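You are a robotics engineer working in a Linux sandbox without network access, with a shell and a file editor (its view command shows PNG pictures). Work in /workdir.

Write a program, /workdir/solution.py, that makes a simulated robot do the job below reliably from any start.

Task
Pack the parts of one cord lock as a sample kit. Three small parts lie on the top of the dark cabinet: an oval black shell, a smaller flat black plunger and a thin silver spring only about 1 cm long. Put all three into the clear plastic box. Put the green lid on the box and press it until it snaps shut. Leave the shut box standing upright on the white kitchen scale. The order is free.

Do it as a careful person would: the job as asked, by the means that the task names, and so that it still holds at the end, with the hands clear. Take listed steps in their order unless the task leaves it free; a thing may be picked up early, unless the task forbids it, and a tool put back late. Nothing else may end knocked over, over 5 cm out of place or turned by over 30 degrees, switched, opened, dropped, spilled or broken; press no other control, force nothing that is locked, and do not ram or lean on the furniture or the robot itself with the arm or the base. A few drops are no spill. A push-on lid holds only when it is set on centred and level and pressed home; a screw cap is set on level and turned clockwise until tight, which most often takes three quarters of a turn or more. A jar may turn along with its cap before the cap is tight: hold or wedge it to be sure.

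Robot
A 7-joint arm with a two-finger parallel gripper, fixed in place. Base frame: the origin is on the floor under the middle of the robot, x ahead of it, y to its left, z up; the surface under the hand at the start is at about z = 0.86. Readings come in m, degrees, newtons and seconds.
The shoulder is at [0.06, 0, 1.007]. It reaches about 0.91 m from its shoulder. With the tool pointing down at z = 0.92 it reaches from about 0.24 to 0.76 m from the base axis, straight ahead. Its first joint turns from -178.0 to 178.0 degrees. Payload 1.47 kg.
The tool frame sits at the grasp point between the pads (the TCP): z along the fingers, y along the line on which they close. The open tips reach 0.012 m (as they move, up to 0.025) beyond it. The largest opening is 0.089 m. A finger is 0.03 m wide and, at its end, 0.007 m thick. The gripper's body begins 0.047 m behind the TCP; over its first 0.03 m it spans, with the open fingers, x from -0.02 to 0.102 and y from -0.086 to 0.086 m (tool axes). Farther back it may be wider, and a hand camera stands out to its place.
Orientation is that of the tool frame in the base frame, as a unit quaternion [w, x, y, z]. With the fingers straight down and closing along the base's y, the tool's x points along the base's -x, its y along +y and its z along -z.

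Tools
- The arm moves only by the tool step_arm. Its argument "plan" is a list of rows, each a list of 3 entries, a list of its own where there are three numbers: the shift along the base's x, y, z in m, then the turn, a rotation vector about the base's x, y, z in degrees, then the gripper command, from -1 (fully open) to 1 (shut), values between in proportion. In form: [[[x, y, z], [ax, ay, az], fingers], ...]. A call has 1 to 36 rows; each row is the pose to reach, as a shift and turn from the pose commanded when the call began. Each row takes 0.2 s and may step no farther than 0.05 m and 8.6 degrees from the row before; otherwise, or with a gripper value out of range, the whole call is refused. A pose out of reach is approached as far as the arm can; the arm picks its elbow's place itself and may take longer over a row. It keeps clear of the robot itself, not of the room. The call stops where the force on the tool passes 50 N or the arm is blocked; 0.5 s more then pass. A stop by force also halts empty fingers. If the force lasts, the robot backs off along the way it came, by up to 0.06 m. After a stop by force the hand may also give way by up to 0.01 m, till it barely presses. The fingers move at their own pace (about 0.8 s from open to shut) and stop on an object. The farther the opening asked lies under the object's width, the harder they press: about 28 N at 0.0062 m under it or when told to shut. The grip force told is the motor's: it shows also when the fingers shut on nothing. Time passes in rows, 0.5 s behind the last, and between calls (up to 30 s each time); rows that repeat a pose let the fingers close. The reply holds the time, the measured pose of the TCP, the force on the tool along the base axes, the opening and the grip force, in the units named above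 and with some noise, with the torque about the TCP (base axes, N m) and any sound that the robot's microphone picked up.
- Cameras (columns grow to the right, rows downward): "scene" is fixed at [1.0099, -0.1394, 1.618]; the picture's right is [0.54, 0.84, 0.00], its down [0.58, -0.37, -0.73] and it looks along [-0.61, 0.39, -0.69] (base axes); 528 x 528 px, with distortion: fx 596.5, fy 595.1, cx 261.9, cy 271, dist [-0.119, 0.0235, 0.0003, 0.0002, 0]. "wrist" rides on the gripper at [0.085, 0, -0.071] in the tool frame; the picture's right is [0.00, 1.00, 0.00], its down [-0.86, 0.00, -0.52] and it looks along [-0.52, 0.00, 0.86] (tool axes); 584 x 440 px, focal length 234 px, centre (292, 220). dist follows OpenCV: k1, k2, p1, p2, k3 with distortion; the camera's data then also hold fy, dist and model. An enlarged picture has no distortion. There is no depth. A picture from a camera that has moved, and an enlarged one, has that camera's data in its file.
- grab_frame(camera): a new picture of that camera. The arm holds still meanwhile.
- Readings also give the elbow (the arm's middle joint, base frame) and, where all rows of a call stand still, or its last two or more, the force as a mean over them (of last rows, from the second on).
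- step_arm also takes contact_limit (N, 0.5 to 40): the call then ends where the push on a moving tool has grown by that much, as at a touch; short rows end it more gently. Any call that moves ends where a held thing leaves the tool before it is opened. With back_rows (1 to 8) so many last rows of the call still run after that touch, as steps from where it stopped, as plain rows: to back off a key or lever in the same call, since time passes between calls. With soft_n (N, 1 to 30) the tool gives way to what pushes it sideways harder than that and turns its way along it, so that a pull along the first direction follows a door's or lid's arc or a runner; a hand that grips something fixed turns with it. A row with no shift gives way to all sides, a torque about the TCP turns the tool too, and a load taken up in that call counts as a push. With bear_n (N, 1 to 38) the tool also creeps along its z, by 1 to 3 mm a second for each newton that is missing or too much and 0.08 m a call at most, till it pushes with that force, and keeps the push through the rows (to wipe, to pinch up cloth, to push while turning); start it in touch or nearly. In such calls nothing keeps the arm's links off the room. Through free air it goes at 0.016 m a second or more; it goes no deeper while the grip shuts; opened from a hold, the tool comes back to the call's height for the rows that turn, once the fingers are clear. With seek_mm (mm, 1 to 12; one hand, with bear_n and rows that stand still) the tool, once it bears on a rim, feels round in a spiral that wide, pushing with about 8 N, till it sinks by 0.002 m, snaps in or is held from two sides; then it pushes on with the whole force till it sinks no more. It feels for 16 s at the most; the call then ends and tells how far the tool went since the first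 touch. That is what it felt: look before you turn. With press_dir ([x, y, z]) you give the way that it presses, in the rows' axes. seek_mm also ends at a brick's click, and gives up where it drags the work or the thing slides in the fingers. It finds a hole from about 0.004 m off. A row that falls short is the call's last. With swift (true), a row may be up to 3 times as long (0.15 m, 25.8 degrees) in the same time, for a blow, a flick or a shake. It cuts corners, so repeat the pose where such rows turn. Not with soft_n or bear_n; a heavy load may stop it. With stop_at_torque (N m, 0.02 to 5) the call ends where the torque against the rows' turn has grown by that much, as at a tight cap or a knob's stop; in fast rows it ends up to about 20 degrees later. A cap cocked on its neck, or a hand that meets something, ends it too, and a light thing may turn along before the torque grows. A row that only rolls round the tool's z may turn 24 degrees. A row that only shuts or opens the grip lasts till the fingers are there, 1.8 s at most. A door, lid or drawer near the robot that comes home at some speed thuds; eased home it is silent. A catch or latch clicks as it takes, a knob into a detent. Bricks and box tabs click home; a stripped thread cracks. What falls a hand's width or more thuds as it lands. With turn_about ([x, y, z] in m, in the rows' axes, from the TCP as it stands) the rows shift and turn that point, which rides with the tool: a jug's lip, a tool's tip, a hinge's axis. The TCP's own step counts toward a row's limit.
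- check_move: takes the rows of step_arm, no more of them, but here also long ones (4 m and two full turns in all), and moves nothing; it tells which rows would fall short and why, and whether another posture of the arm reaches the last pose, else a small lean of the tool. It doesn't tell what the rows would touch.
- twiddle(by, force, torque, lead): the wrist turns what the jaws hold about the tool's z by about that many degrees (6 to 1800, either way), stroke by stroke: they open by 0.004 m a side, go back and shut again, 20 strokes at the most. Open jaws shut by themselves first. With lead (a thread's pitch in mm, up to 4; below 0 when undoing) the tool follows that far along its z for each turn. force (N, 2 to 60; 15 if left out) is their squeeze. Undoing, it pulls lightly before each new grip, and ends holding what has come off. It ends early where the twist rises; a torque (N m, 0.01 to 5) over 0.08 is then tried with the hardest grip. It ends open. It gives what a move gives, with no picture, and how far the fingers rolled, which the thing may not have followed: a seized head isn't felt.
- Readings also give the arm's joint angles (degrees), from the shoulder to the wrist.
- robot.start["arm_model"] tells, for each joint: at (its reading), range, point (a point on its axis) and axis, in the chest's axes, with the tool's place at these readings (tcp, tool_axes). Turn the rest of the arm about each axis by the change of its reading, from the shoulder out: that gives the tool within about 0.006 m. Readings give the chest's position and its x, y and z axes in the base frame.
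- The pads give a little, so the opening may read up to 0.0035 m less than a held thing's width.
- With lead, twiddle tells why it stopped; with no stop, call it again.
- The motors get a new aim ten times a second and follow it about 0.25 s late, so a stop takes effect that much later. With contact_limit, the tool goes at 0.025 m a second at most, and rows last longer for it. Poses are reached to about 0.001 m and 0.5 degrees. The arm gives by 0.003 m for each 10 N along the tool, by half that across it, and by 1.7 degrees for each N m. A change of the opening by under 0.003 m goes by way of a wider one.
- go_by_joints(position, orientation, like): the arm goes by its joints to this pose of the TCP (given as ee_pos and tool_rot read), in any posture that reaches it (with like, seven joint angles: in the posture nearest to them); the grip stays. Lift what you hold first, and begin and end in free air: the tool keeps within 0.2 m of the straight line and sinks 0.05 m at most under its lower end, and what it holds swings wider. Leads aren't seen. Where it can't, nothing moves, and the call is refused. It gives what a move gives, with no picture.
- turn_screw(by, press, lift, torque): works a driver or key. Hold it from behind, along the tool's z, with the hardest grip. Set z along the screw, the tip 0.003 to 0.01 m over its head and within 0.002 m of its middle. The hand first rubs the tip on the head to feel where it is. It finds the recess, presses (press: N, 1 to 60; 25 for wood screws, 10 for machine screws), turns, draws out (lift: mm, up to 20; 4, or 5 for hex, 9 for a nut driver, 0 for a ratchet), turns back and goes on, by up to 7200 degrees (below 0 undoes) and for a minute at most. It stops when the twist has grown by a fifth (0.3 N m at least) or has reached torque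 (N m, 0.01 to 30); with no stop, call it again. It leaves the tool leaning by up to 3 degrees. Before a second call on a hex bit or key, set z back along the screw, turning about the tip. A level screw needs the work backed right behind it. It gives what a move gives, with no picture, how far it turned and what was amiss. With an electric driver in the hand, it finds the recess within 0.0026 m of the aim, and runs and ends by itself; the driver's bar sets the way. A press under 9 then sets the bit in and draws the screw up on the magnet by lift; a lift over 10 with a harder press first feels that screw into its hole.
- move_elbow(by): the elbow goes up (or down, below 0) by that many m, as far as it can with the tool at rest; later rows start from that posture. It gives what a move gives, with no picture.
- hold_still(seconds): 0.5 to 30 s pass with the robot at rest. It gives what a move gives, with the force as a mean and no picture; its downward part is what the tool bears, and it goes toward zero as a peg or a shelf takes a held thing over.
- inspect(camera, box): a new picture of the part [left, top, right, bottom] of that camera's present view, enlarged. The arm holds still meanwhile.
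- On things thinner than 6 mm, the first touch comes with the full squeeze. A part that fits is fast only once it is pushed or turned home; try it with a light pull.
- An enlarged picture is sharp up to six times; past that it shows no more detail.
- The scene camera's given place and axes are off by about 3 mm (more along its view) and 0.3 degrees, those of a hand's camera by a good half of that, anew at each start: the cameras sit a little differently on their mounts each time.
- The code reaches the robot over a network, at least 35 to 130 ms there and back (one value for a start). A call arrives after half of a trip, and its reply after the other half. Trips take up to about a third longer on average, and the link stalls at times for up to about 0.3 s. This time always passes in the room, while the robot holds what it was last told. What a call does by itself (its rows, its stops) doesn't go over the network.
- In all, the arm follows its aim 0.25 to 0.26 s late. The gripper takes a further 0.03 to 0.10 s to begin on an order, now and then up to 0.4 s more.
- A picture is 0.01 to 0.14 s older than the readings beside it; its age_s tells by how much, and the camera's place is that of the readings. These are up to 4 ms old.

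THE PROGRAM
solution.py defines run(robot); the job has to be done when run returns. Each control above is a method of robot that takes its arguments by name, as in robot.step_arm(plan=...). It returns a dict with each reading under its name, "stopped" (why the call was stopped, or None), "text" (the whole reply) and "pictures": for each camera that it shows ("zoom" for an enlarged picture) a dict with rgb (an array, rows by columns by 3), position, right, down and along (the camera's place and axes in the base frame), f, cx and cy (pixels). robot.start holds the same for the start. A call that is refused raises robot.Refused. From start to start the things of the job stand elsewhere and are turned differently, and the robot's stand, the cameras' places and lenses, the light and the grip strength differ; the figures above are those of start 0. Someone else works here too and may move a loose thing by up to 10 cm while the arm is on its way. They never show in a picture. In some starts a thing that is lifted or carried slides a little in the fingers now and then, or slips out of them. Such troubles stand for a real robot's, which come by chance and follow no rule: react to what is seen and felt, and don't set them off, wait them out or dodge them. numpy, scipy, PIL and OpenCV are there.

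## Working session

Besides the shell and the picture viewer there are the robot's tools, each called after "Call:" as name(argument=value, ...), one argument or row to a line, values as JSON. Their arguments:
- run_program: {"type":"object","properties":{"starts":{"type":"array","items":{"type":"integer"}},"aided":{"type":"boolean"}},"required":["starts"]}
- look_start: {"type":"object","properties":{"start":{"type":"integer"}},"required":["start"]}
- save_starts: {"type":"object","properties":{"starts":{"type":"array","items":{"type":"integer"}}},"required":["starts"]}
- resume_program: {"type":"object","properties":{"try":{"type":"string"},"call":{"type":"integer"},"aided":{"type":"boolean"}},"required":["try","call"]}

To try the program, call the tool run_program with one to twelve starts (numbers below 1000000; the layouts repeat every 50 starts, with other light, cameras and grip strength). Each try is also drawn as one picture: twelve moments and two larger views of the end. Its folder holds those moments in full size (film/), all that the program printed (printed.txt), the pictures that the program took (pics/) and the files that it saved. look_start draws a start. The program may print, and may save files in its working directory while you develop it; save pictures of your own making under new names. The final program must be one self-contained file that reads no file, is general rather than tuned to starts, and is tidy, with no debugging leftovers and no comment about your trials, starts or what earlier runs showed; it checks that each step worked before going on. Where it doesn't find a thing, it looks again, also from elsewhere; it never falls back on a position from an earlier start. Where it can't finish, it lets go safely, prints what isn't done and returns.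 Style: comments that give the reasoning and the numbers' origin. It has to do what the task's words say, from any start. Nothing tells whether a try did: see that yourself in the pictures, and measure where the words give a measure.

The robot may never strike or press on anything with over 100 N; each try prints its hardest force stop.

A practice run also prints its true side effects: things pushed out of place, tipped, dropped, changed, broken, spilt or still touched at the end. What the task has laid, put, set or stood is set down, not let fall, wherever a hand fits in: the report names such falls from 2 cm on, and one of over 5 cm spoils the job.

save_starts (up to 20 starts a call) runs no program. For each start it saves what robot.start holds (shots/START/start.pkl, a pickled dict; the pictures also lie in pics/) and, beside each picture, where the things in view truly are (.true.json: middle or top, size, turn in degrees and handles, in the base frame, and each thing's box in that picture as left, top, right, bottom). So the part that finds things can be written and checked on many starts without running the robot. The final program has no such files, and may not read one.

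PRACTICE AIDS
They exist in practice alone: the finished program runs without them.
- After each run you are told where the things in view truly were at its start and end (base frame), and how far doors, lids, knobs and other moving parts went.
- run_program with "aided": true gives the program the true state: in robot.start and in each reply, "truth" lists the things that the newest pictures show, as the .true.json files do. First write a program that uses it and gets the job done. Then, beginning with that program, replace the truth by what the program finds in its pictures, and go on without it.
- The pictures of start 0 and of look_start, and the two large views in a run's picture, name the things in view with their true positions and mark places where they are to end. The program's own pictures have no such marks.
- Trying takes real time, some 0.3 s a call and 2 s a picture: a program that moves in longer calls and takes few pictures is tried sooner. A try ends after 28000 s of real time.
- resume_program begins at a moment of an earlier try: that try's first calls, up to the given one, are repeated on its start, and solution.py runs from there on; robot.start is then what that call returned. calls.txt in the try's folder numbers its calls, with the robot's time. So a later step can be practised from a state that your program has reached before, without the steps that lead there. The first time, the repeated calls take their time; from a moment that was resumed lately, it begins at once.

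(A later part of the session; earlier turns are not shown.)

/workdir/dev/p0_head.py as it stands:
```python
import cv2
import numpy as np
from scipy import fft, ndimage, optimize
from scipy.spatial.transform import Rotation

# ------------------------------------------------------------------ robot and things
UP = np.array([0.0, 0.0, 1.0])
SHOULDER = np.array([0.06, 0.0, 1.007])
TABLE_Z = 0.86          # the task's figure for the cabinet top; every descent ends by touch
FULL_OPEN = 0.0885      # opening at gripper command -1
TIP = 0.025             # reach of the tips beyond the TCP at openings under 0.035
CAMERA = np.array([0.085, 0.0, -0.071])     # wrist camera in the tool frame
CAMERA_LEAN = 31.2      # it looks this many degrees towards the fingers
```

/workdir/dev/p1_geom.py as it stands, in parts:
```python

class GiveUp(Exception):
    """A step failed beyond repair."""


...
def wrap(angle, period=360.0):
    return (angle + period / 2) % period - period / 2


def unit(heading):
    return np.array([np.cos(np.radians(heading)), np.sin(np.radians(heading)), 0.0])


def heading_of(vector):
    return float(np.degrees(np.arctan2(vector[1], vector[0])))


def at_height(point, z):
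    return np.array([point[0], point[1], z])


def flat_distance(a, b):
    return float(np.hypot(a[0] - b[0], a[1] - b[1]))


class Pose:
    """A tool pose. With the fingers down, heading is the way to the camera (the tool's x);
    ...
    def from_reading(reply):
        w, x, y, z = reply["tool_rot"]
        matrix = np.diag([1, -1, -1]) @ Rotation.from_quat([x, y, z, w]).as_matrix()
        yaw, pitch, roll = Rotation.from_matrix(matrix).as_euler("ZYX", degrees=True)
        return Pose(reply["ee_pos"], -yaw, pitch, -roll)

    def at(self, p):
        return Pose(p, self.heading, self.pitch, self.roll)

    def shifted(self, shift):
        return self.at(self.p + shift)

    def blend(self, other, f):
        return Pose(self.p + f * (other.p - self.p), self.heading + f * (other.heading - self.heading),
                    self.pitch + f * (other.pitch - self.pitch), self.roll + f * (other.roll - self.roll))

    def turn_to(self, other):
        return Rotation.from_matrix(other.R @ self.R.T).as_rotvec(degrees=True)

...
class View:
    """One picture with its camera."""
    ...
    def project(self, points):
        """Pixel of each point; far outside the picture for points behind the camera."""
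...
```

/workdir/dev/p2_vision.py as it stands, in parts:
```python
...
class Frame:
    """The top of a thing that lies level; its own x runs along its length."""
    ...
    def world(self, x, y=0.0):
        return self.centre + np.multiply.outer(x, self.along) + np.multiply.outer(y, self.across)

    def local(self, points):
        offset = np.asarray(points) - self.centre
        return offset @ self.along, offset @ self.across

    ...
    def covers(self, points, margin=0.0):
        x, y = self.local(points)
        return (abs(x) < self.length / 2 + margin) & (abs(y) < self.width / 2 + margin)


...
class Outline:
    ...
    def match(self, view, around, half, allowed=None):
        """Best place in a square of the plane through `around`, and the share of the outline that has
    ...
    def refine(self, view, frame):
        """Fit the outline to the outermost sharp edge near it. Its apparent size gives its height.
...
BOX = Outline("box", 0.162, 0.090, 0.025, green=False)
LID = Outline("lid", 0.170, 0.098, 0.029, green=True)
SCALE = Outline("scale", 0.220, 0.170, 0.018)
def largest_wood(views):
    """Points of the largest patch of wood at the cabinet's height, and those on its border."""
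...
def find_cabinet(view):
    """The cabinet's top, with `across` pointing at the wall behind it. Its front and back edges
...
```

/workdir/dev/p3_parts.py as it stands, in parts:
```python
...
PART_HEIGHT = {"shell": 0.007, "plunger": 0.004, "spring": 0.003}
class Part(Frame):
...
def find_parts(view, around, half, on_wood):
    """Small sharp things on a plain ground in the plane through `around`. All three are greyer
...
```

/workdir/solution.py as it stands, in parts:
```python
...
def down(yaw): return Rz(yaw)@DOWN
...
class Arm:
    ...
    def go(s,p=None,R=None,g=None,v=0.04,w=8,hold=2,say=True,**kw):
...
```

```bash
cd /workdir/dev; python - <<'E'
s=open('p0_head.py').read()
s=s.replace('import cv2\n','import itertools\n\nimport cv2\n',1)
s=s.replace('''class GiveUp(Exception):
    """A step failed beyond repair."""
''','''class Mishap(Exception):
    """A step did not work; the job goes on from a fresh look."""
''')
open('p0_head.py','w').write(s)
E
cat > p4_arm.py <<'E'


# ------------------------------------------------------------------ the arm
def azimuth(point):
    return heading_of(point - SHOULDER)


def facing(heading, point):
    """The same heading, counted from straight outwards, so that turns never cross the wrist's stop."""
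    return azimuth(point) + wrap(heading - azimuth(point))


def in_reach(pose):
    """By the arm model, the wrist's hinge lies 0.247 m behind the TCP and 0.076 m off the tool's axis,
    and the arm spans 0.649 m to it; 0.01 m stays in hand. Nearer than 0.19 m the arm meets itself."""
    offset = pose.world([0, 0, -0.247]) - SHOULDER
    along = offset @ pose.R[:, 2]
    aside = np.sqrt(max(offset @ offset - along ** 2, 0.0))
    return np.hypot(along, aside - 0.076) < 0.639 and np.hypot(*offset[:2]) > 0.19


def hull(opening):
    """Points on the hand in the tool frame, as slices from the fingertips up to the wrist."""
    half = opening / 2
    slices = [(-0.015, 0.015, half + 0.007, TIP), (-0.016, 0.016, half + 0.016, TIP - 0.018),
              (-0.018, 0.018, half + 0.035, TIP - 0.058), (-0.02, 0.112, 0.086, -0.047),
              (-0.07, 0.112, 0.086, -0.1), (-0.055, 0.055, 0.055, -0.3)]
    return np.array([(x, y, z) for back, front, side, z in slices
                     for x in np.linspace(back, front, 5) for y in np.linspace(-side, side, 7)])


def steps(start, poses, stride, turn=8.0):
    """Rows from start through the poses, none longer than stride metres or turn degrees."""
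    rows = []
    for pose in poses:
        angle = abs(pose.heading - start.heading) + np.hypot(pose.pitch - start.pitch, pose.roll - start.roll)
        count = int(max(np.linalg.norm(pose.p - start.p) / stride, angle / turn) - 1e-6) + 1
        rows += [start.blend(pose, (k + 1) / count) for k in range(count)]
        start = pose
    return rows


class Arm:
    def __init__(self, robot):
        self.robot = robot
        self.opening = FULL_OPEN        # as commanded; `width` is what the fingers read
        self.snapped = False
        self.read(robot.start)

    def read(self, reply):
        pose = Pose.from_reading(reply)
        middle = azimuth(pose.p) - reply["joint angles"][6]     # tells which way the wrist is wound
        self.pose = Pose(pose.p, middle + wrap(pose.heading - middle), pose.pitch, pose.roll)
        self.width = reply["grip_width"]
        self.snapped |= "snap" in str(reply.get("heard"))
        return reply

    def run(self, rows, **options):
        """Follow the rows; returns why the arm stopped, or None. They count from the measured pose,
        which takes out the arm's standing error."""
        origin, fingers = self.pose, float(np.clip(1 - 2 * self.opening / FULL_OPEN, -1, 1))
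        size = 36 if abs(rows[-1].heading - origin.heading) < 120 else 20       # under half a turn a call
        for first in range(0, len(rows), size):
            part = rows[first:first + size]
            plan = [[(row.p - origin.p).tolist(), origin.turn_to(row).tolist(), fingers] for row in part]
            stopped = self.read(self.robot.step_arm(plan=plan, **options))["stopped"]
            if stopped:
                return stopped
            origin = part[-1]
        return None

    def move(self, poses, stride=0.04):
        rows = steps(self.pose, poses, stride)
        stopped = self.run(rows + rows[-1:] * 2)
        if stopped:
            raise Mishap(f"the arm stopped: {stopped}")

    def rise(self, height):
        self.move([self.pose.shifted(UP * height)], 0.01)

    def settle(self, goal):
        """Take out the millimetre or two that a long move leaves."""
        for _ in range(3):
            if np.linalg.norm(goal.p - self.pose.p) < 0.0004 and np.linalg.norm(self.pose.turn_to(goal)) < 0.25:
                return
            self.move([goal], 0.005)
        if np.linalg.norm(goal.p - self.pose.p) > 0.004:
            raise Mishap("the arm fell short")

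    def grip(self, opening):
        self.opening = opening
        self.run([self.pose] * 3)

    def feel(self, goal, slow=0.008, beyond=0.005, force=1.5):
        """Go down to the goal until something is touched: at 25 mm/s, and from `slow` above it at 5 mm/s,
        at which the arm's lag of 0.25 s adds only about 2 N. Returns how far above the goal that was."""
        near = goal.shifted(UP * min(slow, self.pose.p[2] - goal.p[2]))
        rows = steps(self.pose, [near], 0.005) + steps(near, [goal.shifted(-UP * beyond)], 0.001)
        stopped = self.run(rows, contact_limit=force)
        return self.pose.p[2] - goal.p[2] if stopped else -np.inf

    def picture(self):
        return View(self.read(self.robot.grab_frame(camera="wrist"))["pictures"]["wrist"])

    def close_up(self, point, radius):
        """Enlarged picture of a level patch, kept above row 238, where the fingertips come in."""
        x, y, z = self.pose.local(point) - CAMERA
        sine, cosine = np.sin(np.radians(CAMERA_LEAN)), np.cos(np.radians(CAMERA_LEAN))
        scale = 234 / (z * cosine - x * sine)       # pixels per metre there
        half = np.array([584 / 440, 1]) * np.clip(1.1 * radius * scale, 37, 118)
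        middle = np.clip([292 + y * scale, 220 - (x * cosine + z * sine) * scale], half, (584, 238) - half)
        box = [int(edge) for edge in (*(middle - half), *(middle + half))]
        return View(self.read(self.robot.inspect(camera="wrist", box=box))["pictures"]["zoom"])
E
cat > p5_room.py <<'E'


# ------------------------------------------------------------------ moving and looking in the room
SCALE_Z = TABLE_Z + 0.018       # top of the scale
BOX_RIM = 0.060                 # the box's outline above its foot
BOX_FLOOR = 0.003
LID_RIM = 0.024                 # the lid's outline above the feet of its two tabs
LID_SEAT = 0.0065               # and above the box's outline when it is on
HEIGHTS = {"scale": [SCALE_Z], "box": [TABLE_Z + BOX_RIM, SCALE_Z + BOX_RIM],
           "lid": [TABLE_Z + LID_RIM, SCALE_Z + BOX_RIM + LID_SEAT]}


class Room:
    """What is known of the cabinet and the things on it, and how the hand gets about among them."""

    def __init__(self, arm):
        self.arm = arm
        self.cabinet = None
        self.things = {}                # name: where it was last seen
        self.load = np.zeros((0, 3))    # corners of what the hand carries, in the tool frame

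    def past_wall(self, points):
        if self.cabinet is None:
            return -np.inf
        return self.cabinet.local(points)[1].max() - self.cabinet.width / 2

    def headroom(self, points, margin, ignore=()):
        """Least height of the points over the cabinet and the things on it, widened by the margin."""
        ground = np.full(len(points), TABLE_Z)
        for name, thing in self.things.items():
            if name not in ignore:      # tops lie up to 4 mm above the outlines
                ground = np.maximum(ground, thing.covers(points, margin) * (thing.centre[2] + 0.004))
        return (points[:, 2] - ground).min()

    def allows(self, pose, opening=0.04):
        """In reach, with the wrist well off its stop (175 degrees) and the hand off the wall."""
        return (in_reach(pose) and abs(pose.heading - azimuth(pose.p)) < 140
                and self.past_wall(pose.world(hull(opening))) < -0.005)

    def travel(self, goal):
        """Go to the goal no higher than need be, so that nothing can fall far: 15 mm over whatever
        comes within 35 mm, which covers the corners that the arm cuts. Loads go at 0.1 m/s."""
        arm = self.arm
        shape = np.vstack([hull(max(arm.width, arm.opening)), self.load])
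        stride = 0.02 if len(self.load) else 0.035
        path = []
        for pose in [arm.pose] + steps(arm.pose, [goal], stride):
            pose = pose.shifted(UP * max(0.015 - self.headroom(pose.world(shape), 0.035), 0.0))
            if self.cabinet is not None:
                pose = pose.shifted(-self.cabinet.across * max(self.past_wall(pose.world(shape)) + 0.005, 0.0))
            for _ in range(30):
                if in_reach(pose):
                    break
                pose = pose.shifted(unit(azimuth(pose.p)) * np.copysign(0.004, 0.4 - flat_distance(pose.p, SHOULDER)))
            path.append(pose)
        z = np.array([pose.p[2] for pose in path])
        z = np.minimum(np.maximum.accumulate(z), np.maximum.accumulate(z[::-1])[::-1])      # no dips
        arm.move([pose.at(at_height(pose.p, h)) for pose, h in zip(path, z)] + [goal], 0.045)

    def viewpoint(self, point, distance, heading=None):
        """A pose with the camera as straight above the point as may be. A pitch of 12 degrees puts
        the point in the middle of the part of the picture that the fingers leave free."""
        outward = azimuth(point)
        heading = outward if heading is None else heading
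        for back in sorted(np.arange(-0.2, 0.6, 0.01), key=abs):
            pitch = 12 + np.degrees(np.arctan2(back * np.cos(np.radians(heading - outward)), distance))
            pose = Pose(point + UP * distance - unit(outward) * back, heading, pitch)
            pose = pose.shifted(-pose.R @ CAMERA)
            if self.allows(pose, FULL_OPEN):
                return pose
        raise Mishap("there is no place to look from")

    def look(self, point, distance, radius, heading=None):
        self.travel(self.viewpoint(point, distance, heading))
        return self.arm.close_up(point, radius)

    def overview(self, direction, radius):
        """A wide picture from 0.5 m above the cabinet, with the camera looking straight down."""
        self.arm.opening = FULL_OPEN
        pose = Pose(at_height(SHOULDER, TABLE_Z + 0.5) + radius * unit(direction), direction, CAMERA_LEAN)
        self.travel(pose.shifted(-pose.R @ CAMERA))
        return self.arm.picture()

    def survey(self):
        """Find the cabinet, starting towards the wood in the first pictures, then note the large things."""
        wood, _ = largest_wood([View(picture) for picture in self.arm.robot.start["pictures"].values()])
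        wood = wood[np.linalg.norm(wood - SHOULDER, axis=1) < 0.85]
        direction = azimuth(wood.mean(axis=0)) if len(wood) else 0.0
        for turn in (0, 25, -25, 60, -60, 100, -100):
            view = self.overview(direction + turn, 0.47)
            self.cabinet = find_cabinet(view)
            if self.cabinet is not None:
                break
        else:
            raise Mishap("the cabinet was not found")
        for outline in (SCALE, LID, BOX):
            self.spot(outline, view)

    def spot(self, outline, view, not_at=()):
        """Note the likeliest place of a large thing in a wide picture."""
        def allowed(points):
            free = self.cabinet.covers(points, 0.02)
            for place in not_at:
                free &= np.linalg.norm(points - at_height(place, points[0, 0, 2]), axis=-1) > 0.04
            return free

        found = [outline.match(view, at_height(self.cabinet.centre, z), self.cabinet.length / 2, allowed)
                 for z in HEIGHTS[outline.name]]
        score, frame = max(found, key=lambda pair: pair[0])
        if score > 0.45:
            self.things[outline.name] = frame

    def measure(self, outline, view, near):
        """The thing in a close picture, up to 0.12 m from `near`, and whether its outline fits well."""
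        heights = np.array(HEIGHTS[outline.name])
        score, frame = max((outline.match(view, at_height(near, z), 0.12) for z in heights), key=lambda pair: pair[0])
        if score < 0.4:
            return None, False
        share, fitted = outline.refine(view, frame)
        z = heights[abs(heights - fitted.centre[2]).argmin()]
        if share < 0.5 or abs(z - fitted.centre[2]) > 0.02:
            return frame, False
        ray = fitted.centre - view.position
        return fitted.moved(view.position + ray * (z - view.position[2]) / ray[2], fitted.heading), True

    def locate(self, outline, distance=0.3, heading=None):
        """Look closely where the thing was last seen and follow it if it has been moved;
        failing that, look over the whole cabinet from several places. Returns it and its picture."""
        tried = []
        for shift in (0.0, -0.25, 0.25, 0.0, None):
            for _ in range(3 * (outline.name in self.things)):
                last = self.things[outline.name]
                view = self.look(last.centre, distance, 0.13, heading)
                frame, good = self.measure(outline, view, last.centre)
                moved = frame is not None and flat_distance(frame.centre, last.centre) > 0.03
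                if good or moved:
                    self.things[outline.name] = frame
                if good and not moved:
                    return frame, view
                if not moved:
                    tried.append(last.centre)
                    break
            if shift is not None:
                middle = self.cabinet.world(shift)
                view = self.overview(azimuth(middle), np.clip(flat_distance(middle, SHOULDER), 0.42, 0.52))
                self.spot(outline, view, tried[1:])
        raise Mishap(f"the {outline.name} was not found")

    def on_wood(self, points, view):
        """Which points of the cabinet's top the picture shows bare, with 4 mm to spare."""
        bare = self.cabinet.covers(points, 0.01)
        for name in HEIGHTS.keys() & self.things.keys():
            thing = self.things[name]
            for z in np.linspace(TABLE_Z, thing.centre[2], 3):
                ray = points - view.position
                bare &= ~thing.covers(view.position + ray * (z - view.position[2]) / ray[..., 2:], 0.004)
        return bare

    def parts_on_cabinet(self, view, around, half):
        parts = find_parts(view, at_height(around, TABLE_Z + 0.003), half, on_wood=True)
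        return [part for part in parts if self.on_wood(part.centre, view)]

    def locate_part(self, kind):
        """Look closely where the part was last seen; else go over the cabinet patch by patch, nearest first,
        and then once more from lower down. Other parts are noted on the way. None if it is nowhere."""
        last = self.things.get(kind)
        origin = at_height(SHOULDER, TABLE_Z) if last is None else last.centre
        x, y = np.meshgrid(np.arange(-0.5, 0.51, 0.02) * self.cabinet.length,
                           np.arange(-0.5, 0.51, 0.04) * self.cabinet.width)
        spots = self.cabinet.world(x.ravel(), y.ravel())
        spots = spots[np.linalg.norm(spots - SHOULDER, axis=1) < 0.9]
        for distance, radius in ((0.42, 0.14), (0.32, 0.1)):
            left = spots
            while True:
                part = self.confirm_part(kind)
                if part is not None:
                    return part
                if len(left) < 4:
                    break
                nearest = left[np.linalg.norm(left - origin, axis=1).argmin()]
                middle = left[np.linalg.norm(left - nearest, axis=1) < 1.1 * radius].mean(axis=0)
                view = self.look(middle, distance, radius)
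                for part in self.parts_on_cabinet(view, middle, 1.8 * radius):
                    self.things[part.kind] = part
                u, v = view.project(left)       # a part is only found whole, so 30 pixels of border don't count
                seen = (abs(u - view.width / 2) < view.width / 2 - 30) & (abs(v - view.height / 2) < view.height / 2 - 30)
                left = left[~seen & (np.linalg.norm(left - nearest, axis=1) > 0.03)]
        return None

    def confirm_part(self, kind):
        last = self.things.pop(kind, None)
        if last is None:
            return None
        view = self.look(last.centre, 0.2, 0.05)
        parts = self.parts_on_cabinet(view, last.centre, 0.08)
        for part in sorted(parts, key=lambda part: -flat_distance(part.centre, last.centre)):
            self.things[part.kind] = part
        return self.things.get(kind)
E
cat > p6_job.py <<'E'


# ------------------------------------------------------------------ the job
class RimGrip:
    """A pinch from above on a long side of the box or lid. `side` tells on which side of the tool's y
    the thing lies, `offset` how far the hand is from the middle of that side, `depth` how far down the tips go."""

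    def __init__(self, side, depth, pitch=0.0, offset=0.0):
        self.side, self.pitch, self.offset = side, pitch, offset
        self.depth = depth + 0.015 * np.tan(np.radians(abs(pitch)))

    def pose(self, thing, flip, roll=0.0):
        heading = facing(thing.heading + flip, thing.centre)
        # Both rims are about 0.042 m from the middle.
        rim = thing.centre + self.offset * unit(heading) + self.side * 0.042 * unit(heading + 90)
        pose = Pose(rim, heading, self.pitch, self.side * roll)
        return pose.shifted((self.depth - TIP) * pose.R[:, 2])


def corners(thing, height):
    """Points round the top and the foot of a thing."""
    x, y = np.meshgrid(np.linspace(-0.5, 0.5, 5) * thing.length, np.linspace(-0.5, 0.5, 3) * thing.width)
    top = thing.world(x.ravel(), y.ravel())
    return np.vstack([top, top - UP * height])


def strain(pose):
    return abs(pose.heading - azimuth(pose.p))


class Job:
    SAG = 6.0       # degrees by which the box hangs when held by one tapered wall
    SLOTS = {"shell": -0.021, "plunger": 0.021, "spring": 0.0}      # along the box; leaves room for the fingers

    def __init__(self, robot):
        self.arm = Arm(robot)
        self.room = Room(self.arm)
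        self.released = set()       # parts let go of on the box's floor
        self.todo = "nothing is done yet"

    # -------------------------------------------------------------- helpers
    def holds(self, least):
        if not least < self.arm.width < 0.03:
            raise Mishap("the fingers hold nothing")

    def release(self, opening, rise):
        self.arm.grip(opening)
        self.room.load = np.zeros((0, 3))
        self.arm.rise(rise)

    def let_go(self):
        """After a mishap: set down whatever is still held, and lift the hand clear."""
        arm, room = self.arm, self.room
        if len(room.load) and arm.width > 0.001:
            foot = arm.pose.world(room.load)[:, 2].min()
            arm.feel(arm.pose.shifted(UP * (TABLE_Z - foot)), slow=0.03, beyond=0.012)
        arm.grip(arm.width + 0.008)
        room.load = np.zeros((0, 3))
        arm.run(steps(arm.pose, [arm.pose.shifted(UP * max(0.985 - arm.pose.p[2], 0.01))], 0.01))

    # -------------------------------------------------------------- the box
    def pan(self, scale):
        """The weighing pan, 0.018 m behind the scale's middle; display and button are on the side away from the wall."""
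        heading = scale.heading + (180 if scale.along @ self.room.cabinet.across < 0 else 0)
        return Frame(scale.centre + 0.018 * unit(heading), heading - 90, 0.146, 0.14)

    def box_goal(self, scale):
        """Crosswise on the front half of the pan, where the hand has room from the wall.
        It is shifted and turned towards the robot only if the lid could not be put on otherwise."""
        pan = self.pan(scale)
        options = [Frame(pan.world(x, y) + UP * BOX_RIM, pan.heading + turn, BOX.length, BOX.width)
                   for turn in (0, 12, -12) for x in (0, 0.01, -0.01) for y in (-0.024, -0.031)]
        return next((goal for goal in options if self.lid_grips(goal)), options[0])

    def move_box(self):
        arm, room = self.arm, self.room
        goal = self.box_goal(room.locate(SCALE, 0.36)[0])
        box, _ = room.locate(BOX)
        choices = []
        for side, flip, end, pitch, offset in itertools.product(
                (1, -1), (0, 180), (0, 180), range(-10, 41, 5), (0, 0.02, -0.02, 0.04, -0.04)):
            grip = RimGrip(side, 0.021, pitch, offset)
            place = grip.pose(goal, end, self.SAG)
            if not room.allows(place.shifted(UP * 0.03)):
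                continue
            for roll in np.arange(self.SAG, 37, 5):
                pick = grip.pose(box, flip, roll)
                if room.allows(pick.shifted(UP * 0.015)):
                    cost = abs(pitch) + 2 * roll + 600 * abs(offset) + 0.1 * (strain(pick) + strain(place))
                    choices.append((cost, pick, place, grip.pose(box, flip, self.SAG)))
                    break
        if not choices:
            raise Mishap("the box is out of reach")
        _, pick, place, level = min(choices, key=lambda choice: choice[0])
        arm.opening = 0.035
        room.travel(pick.shifted(-0.055 * pick.R[:, 2]))
        if arm.run(steps(arm.pose, [pick], 0.005), contact_limit=3):
            raise Mishap("the fingers met something above the box")
        arm.grip(0.0)
        self.holds(0.001)
        del room.things["box"]
        room.load = level.local(corners(box, BOX_RIM))
        try:
            arm.rise(0.015)
            room.travel(place.shifted(UP * 0.02))
            self.holds(0.001)
            if abs(arm.feel(place, slow=0.015, beyond=0.012, force=2)) > 0.015:
                raise Mishap("the box did not come down on the scale")
        finally:
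            room.things["box"] = goal.moved(at_height(arm.pose.world(room.load).mean(axis=0), goal.centre[2]),
                                            goal.heading + arm.pose.heading - place.heading)
        self.release(0.03, 0.04)

    # -------------------------------------------------------------- the parts
    def contents(self, box, view):
        parts = find_parts(view, box.centre - UP * (BOX_RIM - BOX_FLOOR - 0.003), 0.1, on_wood=False)
        return {part.kind for part in parts if box.covers(part.centre, -0.012)}

    def part_grip(self, part):
        """The pose with the fingertips on the cabinet either side of the part, the opening, and the part's
        place in the tool frame. A pitched hand stands on one corner of each tip, so it grips near that corner."""
        room, choices = self.room, []
        ground = at_height(part.centre, part.centre[2] - 0.003)
        for flip, skew, spare, slide in itertools.product((0, 180), (0, 15, -15, 30, -30, 50, -50, 90),
                                                          (0.016, 0.009), (0, 0.008, -0.008)):
            sine, cosine = abs(np.sin(np.radians(skew))), np.cos(np.radians(skew))
            opening = part.width * cosine + part.length * sine + spare
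            for pitch in (0, 6, 12, 18, 24, 30, 36, -6, -12):
                spot = np.array([-np.sign(pitch) * 0.01 if pitch else slide, 0, TIP])
                pose = Pose(ground, facing(part.heading + flip + skew, ground), pitch)
                pose = pose.shifted(-pose.R @ spot)
                pose = pose.shifted(UP * (ground[2] - pose.world(hull(opening))[:, 2].min()))
                if room.allows(pose.shifted(UP * 0.012)):
                    blocked = room.headroom(pose.world(hull(opening)), 0.003, [part.kind]) < -0.001
                    cost = (500 * blocked + 40 * np.sin(np.radians(1.6 * abs(skew))) + pitch ** 2 / 20 + abs(pitch)
                            + 0.05 * strain(pose) - 1000 * spare + 500 * abs(slide))
                    choices.append((cost, pose, opening, spot))
                    break
        if not choices:
            raise Mishap(f"the {part.kind} is out of reach")
        return min(choices, key=lambda choice: choice[0])[1:]

    def slot(self, box, kind, spot):
        """The pose that has the held part on the box's floor. Only along the box is there room for the knuckles."""
        floor = box.world(np.sign(box.along @ self.room.cabinet.along) * self.SLOTS[kind]) - UP * (BOX_RIM - BOX_FLOOR)
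        heading = azimuth(floor) + wrap(box.heading + 90 - azimuth(floor), 180)
        for pitch in (8, 12, 16, 20):
            pose = Pose(floor, heading, pitch)
            pose = pose.shifted(-pose.R @ [-0.004, 0, TIP] + UP * 0.011 * np.sin(np.radians(pitch)))
            if self.room.allows(pose.shifted(UP * 0.075)):
                return pose
        raise Mishap("the inside of the box is out of reach")

    def pack(self, part):
        arm, room, kind = self.arm, self.room, part.kind
        pose, arm.opening, spot = self.part_grip(part)
        room.travel(pose.shifted(UP * 0.045))
        if abs(arm.feel(pose)) > 0.003:
            raise Mishap(f"the fingers did not come down beside the {kind}")
        arm.rise(0.0003)
        arm.grip(0.0)
        least = -1 if kind == "spring" else 0.001
        self.holds(least)
        del room.things[kind]
        room.load = np.array([spot])
        try:
            arm.rise(0.012)
            box = room.things["box"]
            slot = self.slot(box, kind, spot)
            room.travel(slot.shifted(UP * 0.075))
            self.holds(least)
            if not -0.004 < arm.feel(slot, slow=0.012) < 0.012:
                raise Mishap(f"the {kind} did not come down on the box's floor")
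        except Mishap:
            room.things[kind] = Part(at_height(arm.pose.world(spot), part.centre[2]), 0, part.length, part.width)
            raise
        self.release(arm.width + 0.008, 0.075)
        self.released.add(kind)

    # -------------------------------------------------------------- the lid
    def lid_grips(self, box):
        """The ways in which an upright hand can hold the lid over this box."""
        seat = box.moved(box.centre + UP * LID_SEAT, box.heading)
        ways = [(RimGrip(side, 0.001), end) for side in (1, -1) for end in (0, 180)]
        return [(grip, end) for grip, end in ways if self.room.allows(grip.pose(seat, end).shifted(UP * 0.026))]

    def lid_choice(self, lid, box):
        choices = [(20 * roll + strain(grip.pose(lid, flip)) + strain(grip.pose(box, end)), grip, flip, roll, end)
                   for grip, end in self.lid_grips(box) for flip in (0, 180) for roll in range(0, 26, 5)
                   if self.room.allows(grip.pose(lid, flip, roll).shifted(UP * 0.02))]
        if not choices:
            raise Mishap("the lid is out of reach")
        return min(choices, key=lambda choice: choice[0])[1:]

    def put_lid(self, box):
        arm, room = self.arm, self.room
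        # Box and lid are measured with the hand turned the same way, so the camera's mounting error cancels.
        grip, _, _, end = self.lid_choice(room.things.get("lid") or room.locate(LID)[0], box)
        box, _ = room.locate(BOX, 0.25, grip.pose(box, end).heading)
        lid, _ = room.locate(LID)
        grip, flip, roll, end = self.lid_choice(lid, box)
        pick = grip.pose(lid, flip, roll)
        arm.opening = 0.03
        room.travel(pick.shifted(UP * 0.04))
        if abs(arm.feel(pick)) > 0.0035 + 0.0004 * roll:
            raise Mishap("the inner finger did not come down in the lid's recess")
        arm.rise(0.0005 + 0.00016 * roll)
        arm.grip(0.0)
        self.holds(0.005)
        del room.things["lid"]
        room.load = grip.pose(lid, flip).local(corners(lid, LID_RIM))
        arm.snapped = False
        seat = grip.pose(box.moved(box.centre + UP * LID_SEAT, box.heading), end)
        try:
            arm.rise(0.012)
            room.travel(seat.shifted(UP * 0.026))
            self.holds(0.005)
            self.seat_lid(box, seat)
        finally:
            room.things["lid"] = lid.moved(arm.pose.world(room.load).mean(axis=0) + UP * LID_RIM / 2, arm.pose.heading)
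        self.release(0.024, 0.02)

    def seat_lid(self, box, seat):
        """The skirt clears the flange by about 1 mm. Centre the lid by sight, then by touch: it stops
        8 mm high if its skirt lands on a long side, and 18 mm high if a tab lands on an end."""
        arm = self.arm
        view = arm.picture()
        guess = Frame(arm.pose.world(self.room.load).mean(axis=0) + UP * LID_RIM / 2, arm.pose.heading, LID.length, LID.width)
        share, held = LID.refine(view, guess)
        if share < 0.35:
            raise Mishap("the lid has shifted in the fingers")
        turn = wrap(box.heading - held.heading, 180)
        seat = Pose(seat.p, arm.pose.heading + turn)
        seat = seat.at(at_height(box.centre - seat.R @ arm.pose.local(held.centre), seat.p[2]))
        along = iter((0.0015, -0.0015, 0.003, -0.003))
        across = iter((0.0012, -0.0012, 0.0024, -0.0024, 0.0036, -0.0036))
        x, y, height = 0.0, 0.0, 0.024
        while x is not None and y is not None:
            goal = seat.shifted(x * seat.R[:, 0] + y * seat.R[:, 1])
            arm.settle(goal.shifted(UP * height))
            height = arm.feel(goal, slow=0.024)
            self.holds(0.005)
            if abs(height) < 0.004:
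                return
            if height < 0:
                break
            if height > 0.0135:
                x = next(along, None)
            else:
                y = next(across, None)
            height += 0.003
            arm.rise(0.003)
        raise Mishap("the lid did not go down over the box")

    def press_lid(self, lid):
        """Press the middle with shut fingers, first gently; 25 N is well within what a kitchen scale bears."""
        arm, room = self.arm, self.room
        outward = azimuth(lid.centre)
        poses = [Pose(lid.centre, outward + turn, pitch) for pitch in (0, 6, 12, 18) for turn in (0, 40, -40, 70, -70)]
        poses = [pose.shifted(-pose.R @ [-0.015 * np.sign(pose.pitch), 0, TIP]) for pose in poses]
        pose = next((pose for pose in poses if room.allows(pose.shifted(UP * 0.02), 0.0)), None)
        if pose is None:
            raise Mishap("the lid is out of reach")
        arm.opening = 0.0
        room.travel(pose.shifted(UP * 0.02))
        for force in (10, 25):
            arm.feel(pose, beyond=0.025, force=force)
            arm.move([pose.shifted(UP * 0.012)], 0.005)
            if arm.snapped:
                return
        raise Mishap("the lid did not snap")

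    # -------------------------------------------------------------- the order of work
    def step(self):
        """Look at the state of things and do what is next. True once all is done."""
        room = self.room
        if room.cabinet is None:
            room.survey()
        if self.arm.snapped:
            return True
        box = room.things.get("box")
        if box is None or "scale" not in room.things or not self.pan(room.things["scale"]).covers(box.centre, -0.025):
            self.move_box()
        box, view = room.locate(BOX)
        inside = self.contents(box, view)
        for kind in PART_HEIGHT:
            if kind not in inside:
                part = room.locate_part(kind)
                if part is not None:
                    self.pack(part)
                    return False
                if kind not in self.released:
                    raise Mishap(f"the {kind} was not found")
        self.put_lid(box)
        self.press_lid(room.things["lid"])
        room.locate(LID)
        return False


def run(robot):
    job = Job(robot)
    for _ in range(14):
        try:
            if job.step():
                print("Done.")
                return
        except Mishap as mishap:
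            print(f"Starting over from a fresh look: {mishap}.")
            job.let_go()
    print("Not done.")
E
cat > tail.py <<'E'


# ================= dev logging (not part of the final program)
import functools, traceback, time
_T = {}; _LOG = open('log.txt', 'w'); _N = {'box': 'spare lidded box', 'lid': 'lid', 'scale': 'kitchen scale', 'shell': 'cord lock shell', 'plunger': 'cord lock plunger', 'spring': 'small spring'}
_S = {'t': 0, 'n': 0}
def _log(*a):
    print(f"[{_S['n']:3d} {_S['t']:5.1f}]", *a, file=_LOG, flush=True)
def _v(p): return '(' + ','.join(f'{x:.4f}' for x in p) + ')'
def _p(p): return f'{_v(p.p)} h{p.heading:.1f} p{p.pitch:.1f} r{p.roll:.1f}'
def _err(name, f):
    t = _T.get(_N[name])
    if f is None or not t or 'centre' not in t: return ''
    d = (f.centre - t['centre']) * 1000
    return f" err along {d @ f.along:.1f} across {d @ f.across:.1f} yaw {wrap(f.heading - t['yaw'], 90):.1f} tilt {t.get('tilt')} z {t['foot_top_z']}"
def _f(f): return 'None' if f is None else f'{_v(f.centre)} h{f.heading:.1f} {f.length*1000:.1f}x{f.width*1000:.1f}'
def _wrap(owner, name, after=None, before=None):
    g = globals() if owner is None else None
    fn = g[name] if g else getattr(owner, name)
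    def w(*a, **k):
        if before: before(*a, **k)
        r = fn(*a, **k)
        if after: after(r, *a, **k)
        return r
    if g: g[name] = w
    else: setattr(owner, name, w)
def _read(r, arm, reply):
    _S['t'] = reply['time']; _S['n'] += reply is not arm.robot.start
    for t in reply.get('truth') or []:
        o = _T.get(t['name']); _T[t['name']] = t
        if o and 'centre' in t and len(_S.get('load', [])) == 0 and np.linalg.norm(np.array(o['centre']) - t['centre']) > 0.012 and arm.opening > 0:
            _log('  TRUTH moved', t['name'], o['centre'], '->', t['centre'], t.get('yaw'), t.get('tilt'))
    s = reply.get('stopped')
    if s and not s.startswith('the force on the tool changed'): _log('  STOP', s[:300])
    if reply.get('heard'): _log('  HEARD', reply['heard'])
_wrap(Arm, 'read', _read)
_wrap(Arm, 'feel', lambda r, a, goal, **k: _log(f'  feel {r*1000:.1f} xy err {flat_distance(goal.p, a.pose.p)*1000:.1f} at', _p(a.pose), 'w', a.width))
_wrap(Arm, 'grip', lambda r, a, o: _log(f'  grip {o:.4f} -> {a.width}'))
_wrap(Room, 'travel', lambda r, a, goal: np.linalg.norm(goal.p - a.arm.pose.p) > 0.004 and _log('  travel off', _p(goal), _p(a.arm.pose)))
_wrap(Outline, 'match', lambda r, o, *a, **k: _log(f'  match {o.name} {r[0]:.2f}', _f(r[1])))
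_wrap(Outline, 'refine', lambda r, o, *a: _log(f'  refine {o.name} {r[0]:.2f}', _f(r[1]), _err(o.name, r[1])))
_wrap(None, 'find_cabinet', lambda r, v: _log('cabinet', _f(r)))
_wrap(None, 'find_parts', lambda r, *a, **k: _log('  parts', *[f'[{p.kind} {_f(p)}{_err(p.kind, p)[:40]}]' for p in r]))
_wrap(Job, 'contents', lambda r, *a: _log('contents', r))
_wrap(Job, 'part_grip', lambda r, j, p: _log('  part_grip', _p(r[0]), f'open {r[1]:.3f} skew {wrap(r[0].heading - p.heading, 180):.0f}', r[2]))
for _n in ('move_box', 'pack', 'put_lid', 'seat_lid', 'press_lid', 'let_go'):
    _wrap(Job, _n, before=lambda *a, _n=_n, **k: _log(_n.upper(), getattr(a[-1], 'kind', '')))
_wrap(Mishap, '__init__', before=lambda s, m: _log('MISHAP', m))
_run = run
def run(robot):
    t0 = time.time()
    try: _run(robot)
    except Exception:
        _log(traceback.format_exc()); raise
    _log('END real', round(time.time() - t0))
E
cat > build.sh <<'E'
cd /workdir/dev; cat p0_head.py p1_geom.py p2_vision.py p3_parts.py p4_arm.py p5_room.py p6_job.py > ../solution.py
[ "$1" = final ] || cat tail.py $1 >> ../solution.py
python -c "import ast;ast.parse(open('/workdir/solution.py').read())"
E
bash build.sh; wc ../solution.py
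```

```text
 1006  6020 50691 ../solution.py
```

Call:
run_program(
  starts=[0],
  aided=true,
)

```text
start 0: the program crashed; ended at 0 s after 0 calls; force stops 0; side effects: none; picture: runs/013_start0/film.png
truly, at the start (base frame, m): cord lock shell middle [0.32, 0.202, 0.863], turned 152.0 degrees; spare lidded box middle [0.639, 0.226, 0.89], turned 142.0 degrees; cord lock plunger middle [0.424, 0.358, 0.862], turned 102.0 degrees; kitchen scale pan top [0.478, 0.523, 0.878], turned -45.0 degrees; lid middle [0.479, 0.086, 0.878], turned 45.0 degrees
truly, at the end (base frame, m): cord lock shell middle [0.32, 0.202, 0.863], turned 152.0 degrees; spare lidded box middle [0.639, 0.226, 0.89], turned 142.0 degrees; cord lock plunger middle [0.424, 0.358, 0.862], turned 102.0 degrees; kitchen scale pan top [0.478, 0.523, 0.878], turned -45.0 degrees; lid middle [0.479, 0.086, 0.878], turned 45.0 degrees
Traceback (most recent call last):
  File "solution.py", line 999, in <module>
    _wrap(Mishap, '__init__', before=lambda s, m: _log('MISHAP', m))
          ^^^^^^
NameError: name 'Mishap' is not defined
```

```bash
cd /workdir/dev; sed -i 's/class GiveUp(Exception):/class Mishap(Exception):/; s/"""A step failed beyond repair."""/"""A step did not work; the job goes on from a fresh look."""/' p0_head.py p1_geom.py; bash build.sh; cd /tmp && python -c "
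import runpy; runpy.run_path('/workdir/solution.py'); print('ok')"; python -m pyflakes /workdir/solution.py 2>&1 | head
```

```text
ok
python3.13: No module named pyflakes
```

Call:
run_program(
  starts=[0],
  aided=true,
)

```text
start 0: the program crashed; ended at 7 s after 3 calls; force stops 0; side effects: none; picture: runs/014_start0/film.png
truly, at the start (base frame, m): cord lock shell middle [0.32, 0.202, 0.863], turned 152.0 degrees; spare lidded box middle [0.639, 0.226, 0.89], turned 142.0 degrees; cord lock plunger middle [0.424, 0.358, 0.862], turned 102.0 degrees; kitchen scale pan top [0.478, 0.523, 0.878], turned -45.0 degrees; lid middle [0.479, 0.086, 0.878], turned 45.0 degrees
truly, at the end (base frame, m): cord lock shell middle [0.32, 0.202, 0.863], turned 152.0 degrees; spare lidded box middle [0.639, 0.226, 0.89], turned 142.0 degrees; cord lock plunger middle [0.424, 0.358, 0.862], turned 102.0 degrees; kitchen scale pan top [0.478, 0.523, 0.878], turned -45.0 degrees; lid middle [0.479, 0.086, 0.878], turned 45.0 degrees; kitchen scale tare button middle [0.443, 0.411, 0.879], slid to -0.0 (shut 0.0, open 0.002)
truly, parts that move: kitchen scale tare button slides from 0 (shut) to 2 (open) mm: -0 at the start, -0 to -0 on the way, -0 at the end
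Traceback (most recent call last):
  File "solution.py", line 1003, in run
    try: _run(robot)
         ~~~~^^^^^^^
  File "solution.py", line 945, in run
    if job.step():
       ~~~~~~~~^^
  File "solution.py", line 919, in step
    room.survey()
    ~~~~~~~~~~~^^
  File "solution.py", line 533, in survey
    view = self.overview(direction + turn, 0.47)
  File "solution.py", line 525, in overview
    return self.arm.picture()
           ~~~~~~~~~~~~~~~~^^
  File "solution.py", line 433, in picture
    return View(self.read(self.robot.grab_frame(camera="wrist"))["pictures"]["wrist"])
                ~~~~~~~~~^^^^^^^^^^^^^^^^^^^^^^^^^^^^^^^^^^^^^^^
  File "solution.py", line 973, in w
    r = fn(*a, **k)
  File "solution.py", line 381, in read
    pose = Pose.from_reading(reply)
  File "solution.py", line 54, in from_reading
    w, x, y, z = reply["tool_rot"]
                 ~~~~~^^^^^^^^^^^^
KeyError: 'tool_rot'
```

```bash
cd /workdir/dev; python - <<'E'
s=open('p4_arm.py').read()
s=s.replace('View(self.read(self.robot.grab_frame(camera="wrist"))["pictures"]["wrist"])','View(self.robot.grab_frame(camera="wrist")["pictures"]["wrist"])').replace('View(self.read(self.robot.inspect(camera="wrist", box=box))["pictures"]["zoom"])','View(self.robot.inspect(camera="wrist", box=box)["pictures"]["zoom"])')
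s=s.replace('''        self.snapped |= "snap" in str(reply.get("heard"))
        return reply
''','''        self.snapped |= "snap" in str(reply.get("heard"))
''').replace('''            stopped = self.read(self.robot.step_arm(plan=plan, **options))["stopped"]
            if stopped:
                return stopped
''','''            reply = self.robot.step_arm(plan=plan, **options)
            self.read(reply)
            if reply["stopped"]:
                return reply["stopped"]
''')
open('p4_arm.py','w').write(s)
s=open('p6_job.py').read()
s=s.replace('''            self.holds(0.005)
            self.seat_lid(box, seat)''','''            arm.settle(seat.shifted(UP * 0.026))
            self.holds(0.005)
            self.seat_lid(box, seat)''')
open('p6_job.py','w').write(s)
s=open('tail.py').read()
a=s.index('def _read'); b=s.index("_wrap(Arm, 'feel'")
s=s[:a]+'''class _Robot:
    def __init__(s, r): s.r = r; s.start = r.start; s.Refused = r.Refused; s.note(r.start, None)
    def __getattr__(s, n):
        def f(**k):
            o = getattr(s.r, n)(**k); _S['n'] += 1; s.note(o, k.get('plan') and k['plan'][-1][2]); return o
        return f
    def note(s, reply, g):
        _S['t'] = reply.get('time', _S['t'])
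        if g is not None: _S['g'] = g
        for t in reply.get('truth') or []:
            o = _T.get(t['name']); _T[t['name']] = t
            if o and 'centre' in t and _S.get('g', 0) < 1 and np.linalg.norm(np.array(o['centre']) - t['centre']) > 0.012:
                _log('  TRUTH moved', t['name'], o['centre'], '->', t['centre'], t.get('yaw'), t.get('tilt'))
        x = reply.get('stopped')
        if x and not x.startswith('the force on the tool changed'): _log('  STOP', x[:300])
        if reply.get('heard'): _log('  HEARD', reply['heard'])
'''+s[b:]
s=s.replace('try: _run(robot)','try: _run(_Robot(robot))')
open('tail.py','w').write(s)
E
bash build.sh
```

```text
(no output)
```

Call:
run_program(
  starts=[0],
  aided=true,
)

```text
start 0: the program ran to its end; ended at 426 s after 225 calls; force stops 0; side effects: none; picture: runs/015_start0/film.png
truly, at the start (base frame, m): cord lock shell middle [0.32, 0.202, 0.863], turned 152.0 degrees; spare lidded box middle [0.639, 0.226, 0.89], turned 142.0 degrees; cord lock plunger middle [0.424, 0.358, 0.862], turned 102.0 degrees; kitchen scale pan top [0.478, 0.523, 0.878], turned -45.0 degrees; lid middle [0.479, 0.086, 0.878], turned 45.0 degrees
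truly, at the end (base frame, m): spare lidded box middle [0.455, 0.507, 0.908], turned -45.0 degrees; lid middle [0.455, 0.506, 0.939], turned 135.0 degrees; kitchen scale middle [0.465, 0.51, 0.869], turned -45.0 degrees; kitchen scale tare button middle [0.443, 0.411, 0.879], slid to -0.0 (shut 0.0, open 0.002)
truly, parts that move: kitchen scale tare button slides from 0 (shut) to 2 (open) mm: -0 at the start, -0 to -0 on the way, -0 at the end; middle cabinet drawer slides from 0 (shut) to 320 (open) mm: 0 at the start, 0 to 0 on the way, 0 at the end; left cabinet drawer slides from 0 (shut) to 320 (open) mm: 0 at the start, 0 to 0 on the way, 0 at the end; right cabinet drawer slides from 0 (shut) to 320 (open) mm: 0 at the start, 0 to 0 on the way, 0 at the end
Starting over from a fresh look: the arm stopped: stopped in row 3: the held thing left the tool; the commanded pose is now the measured one.
Starting over from a fresh look: the arm stopped: stopped in row 3: the held thing left the tool; the commanded pose is now the measured one.
Starting over from a fresh look: the lid did not go down over the box.
Starting over from a fresh look: the lid is out of reach.
Starting over from a fresh look: the fingers met something above the box.
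Done.
```

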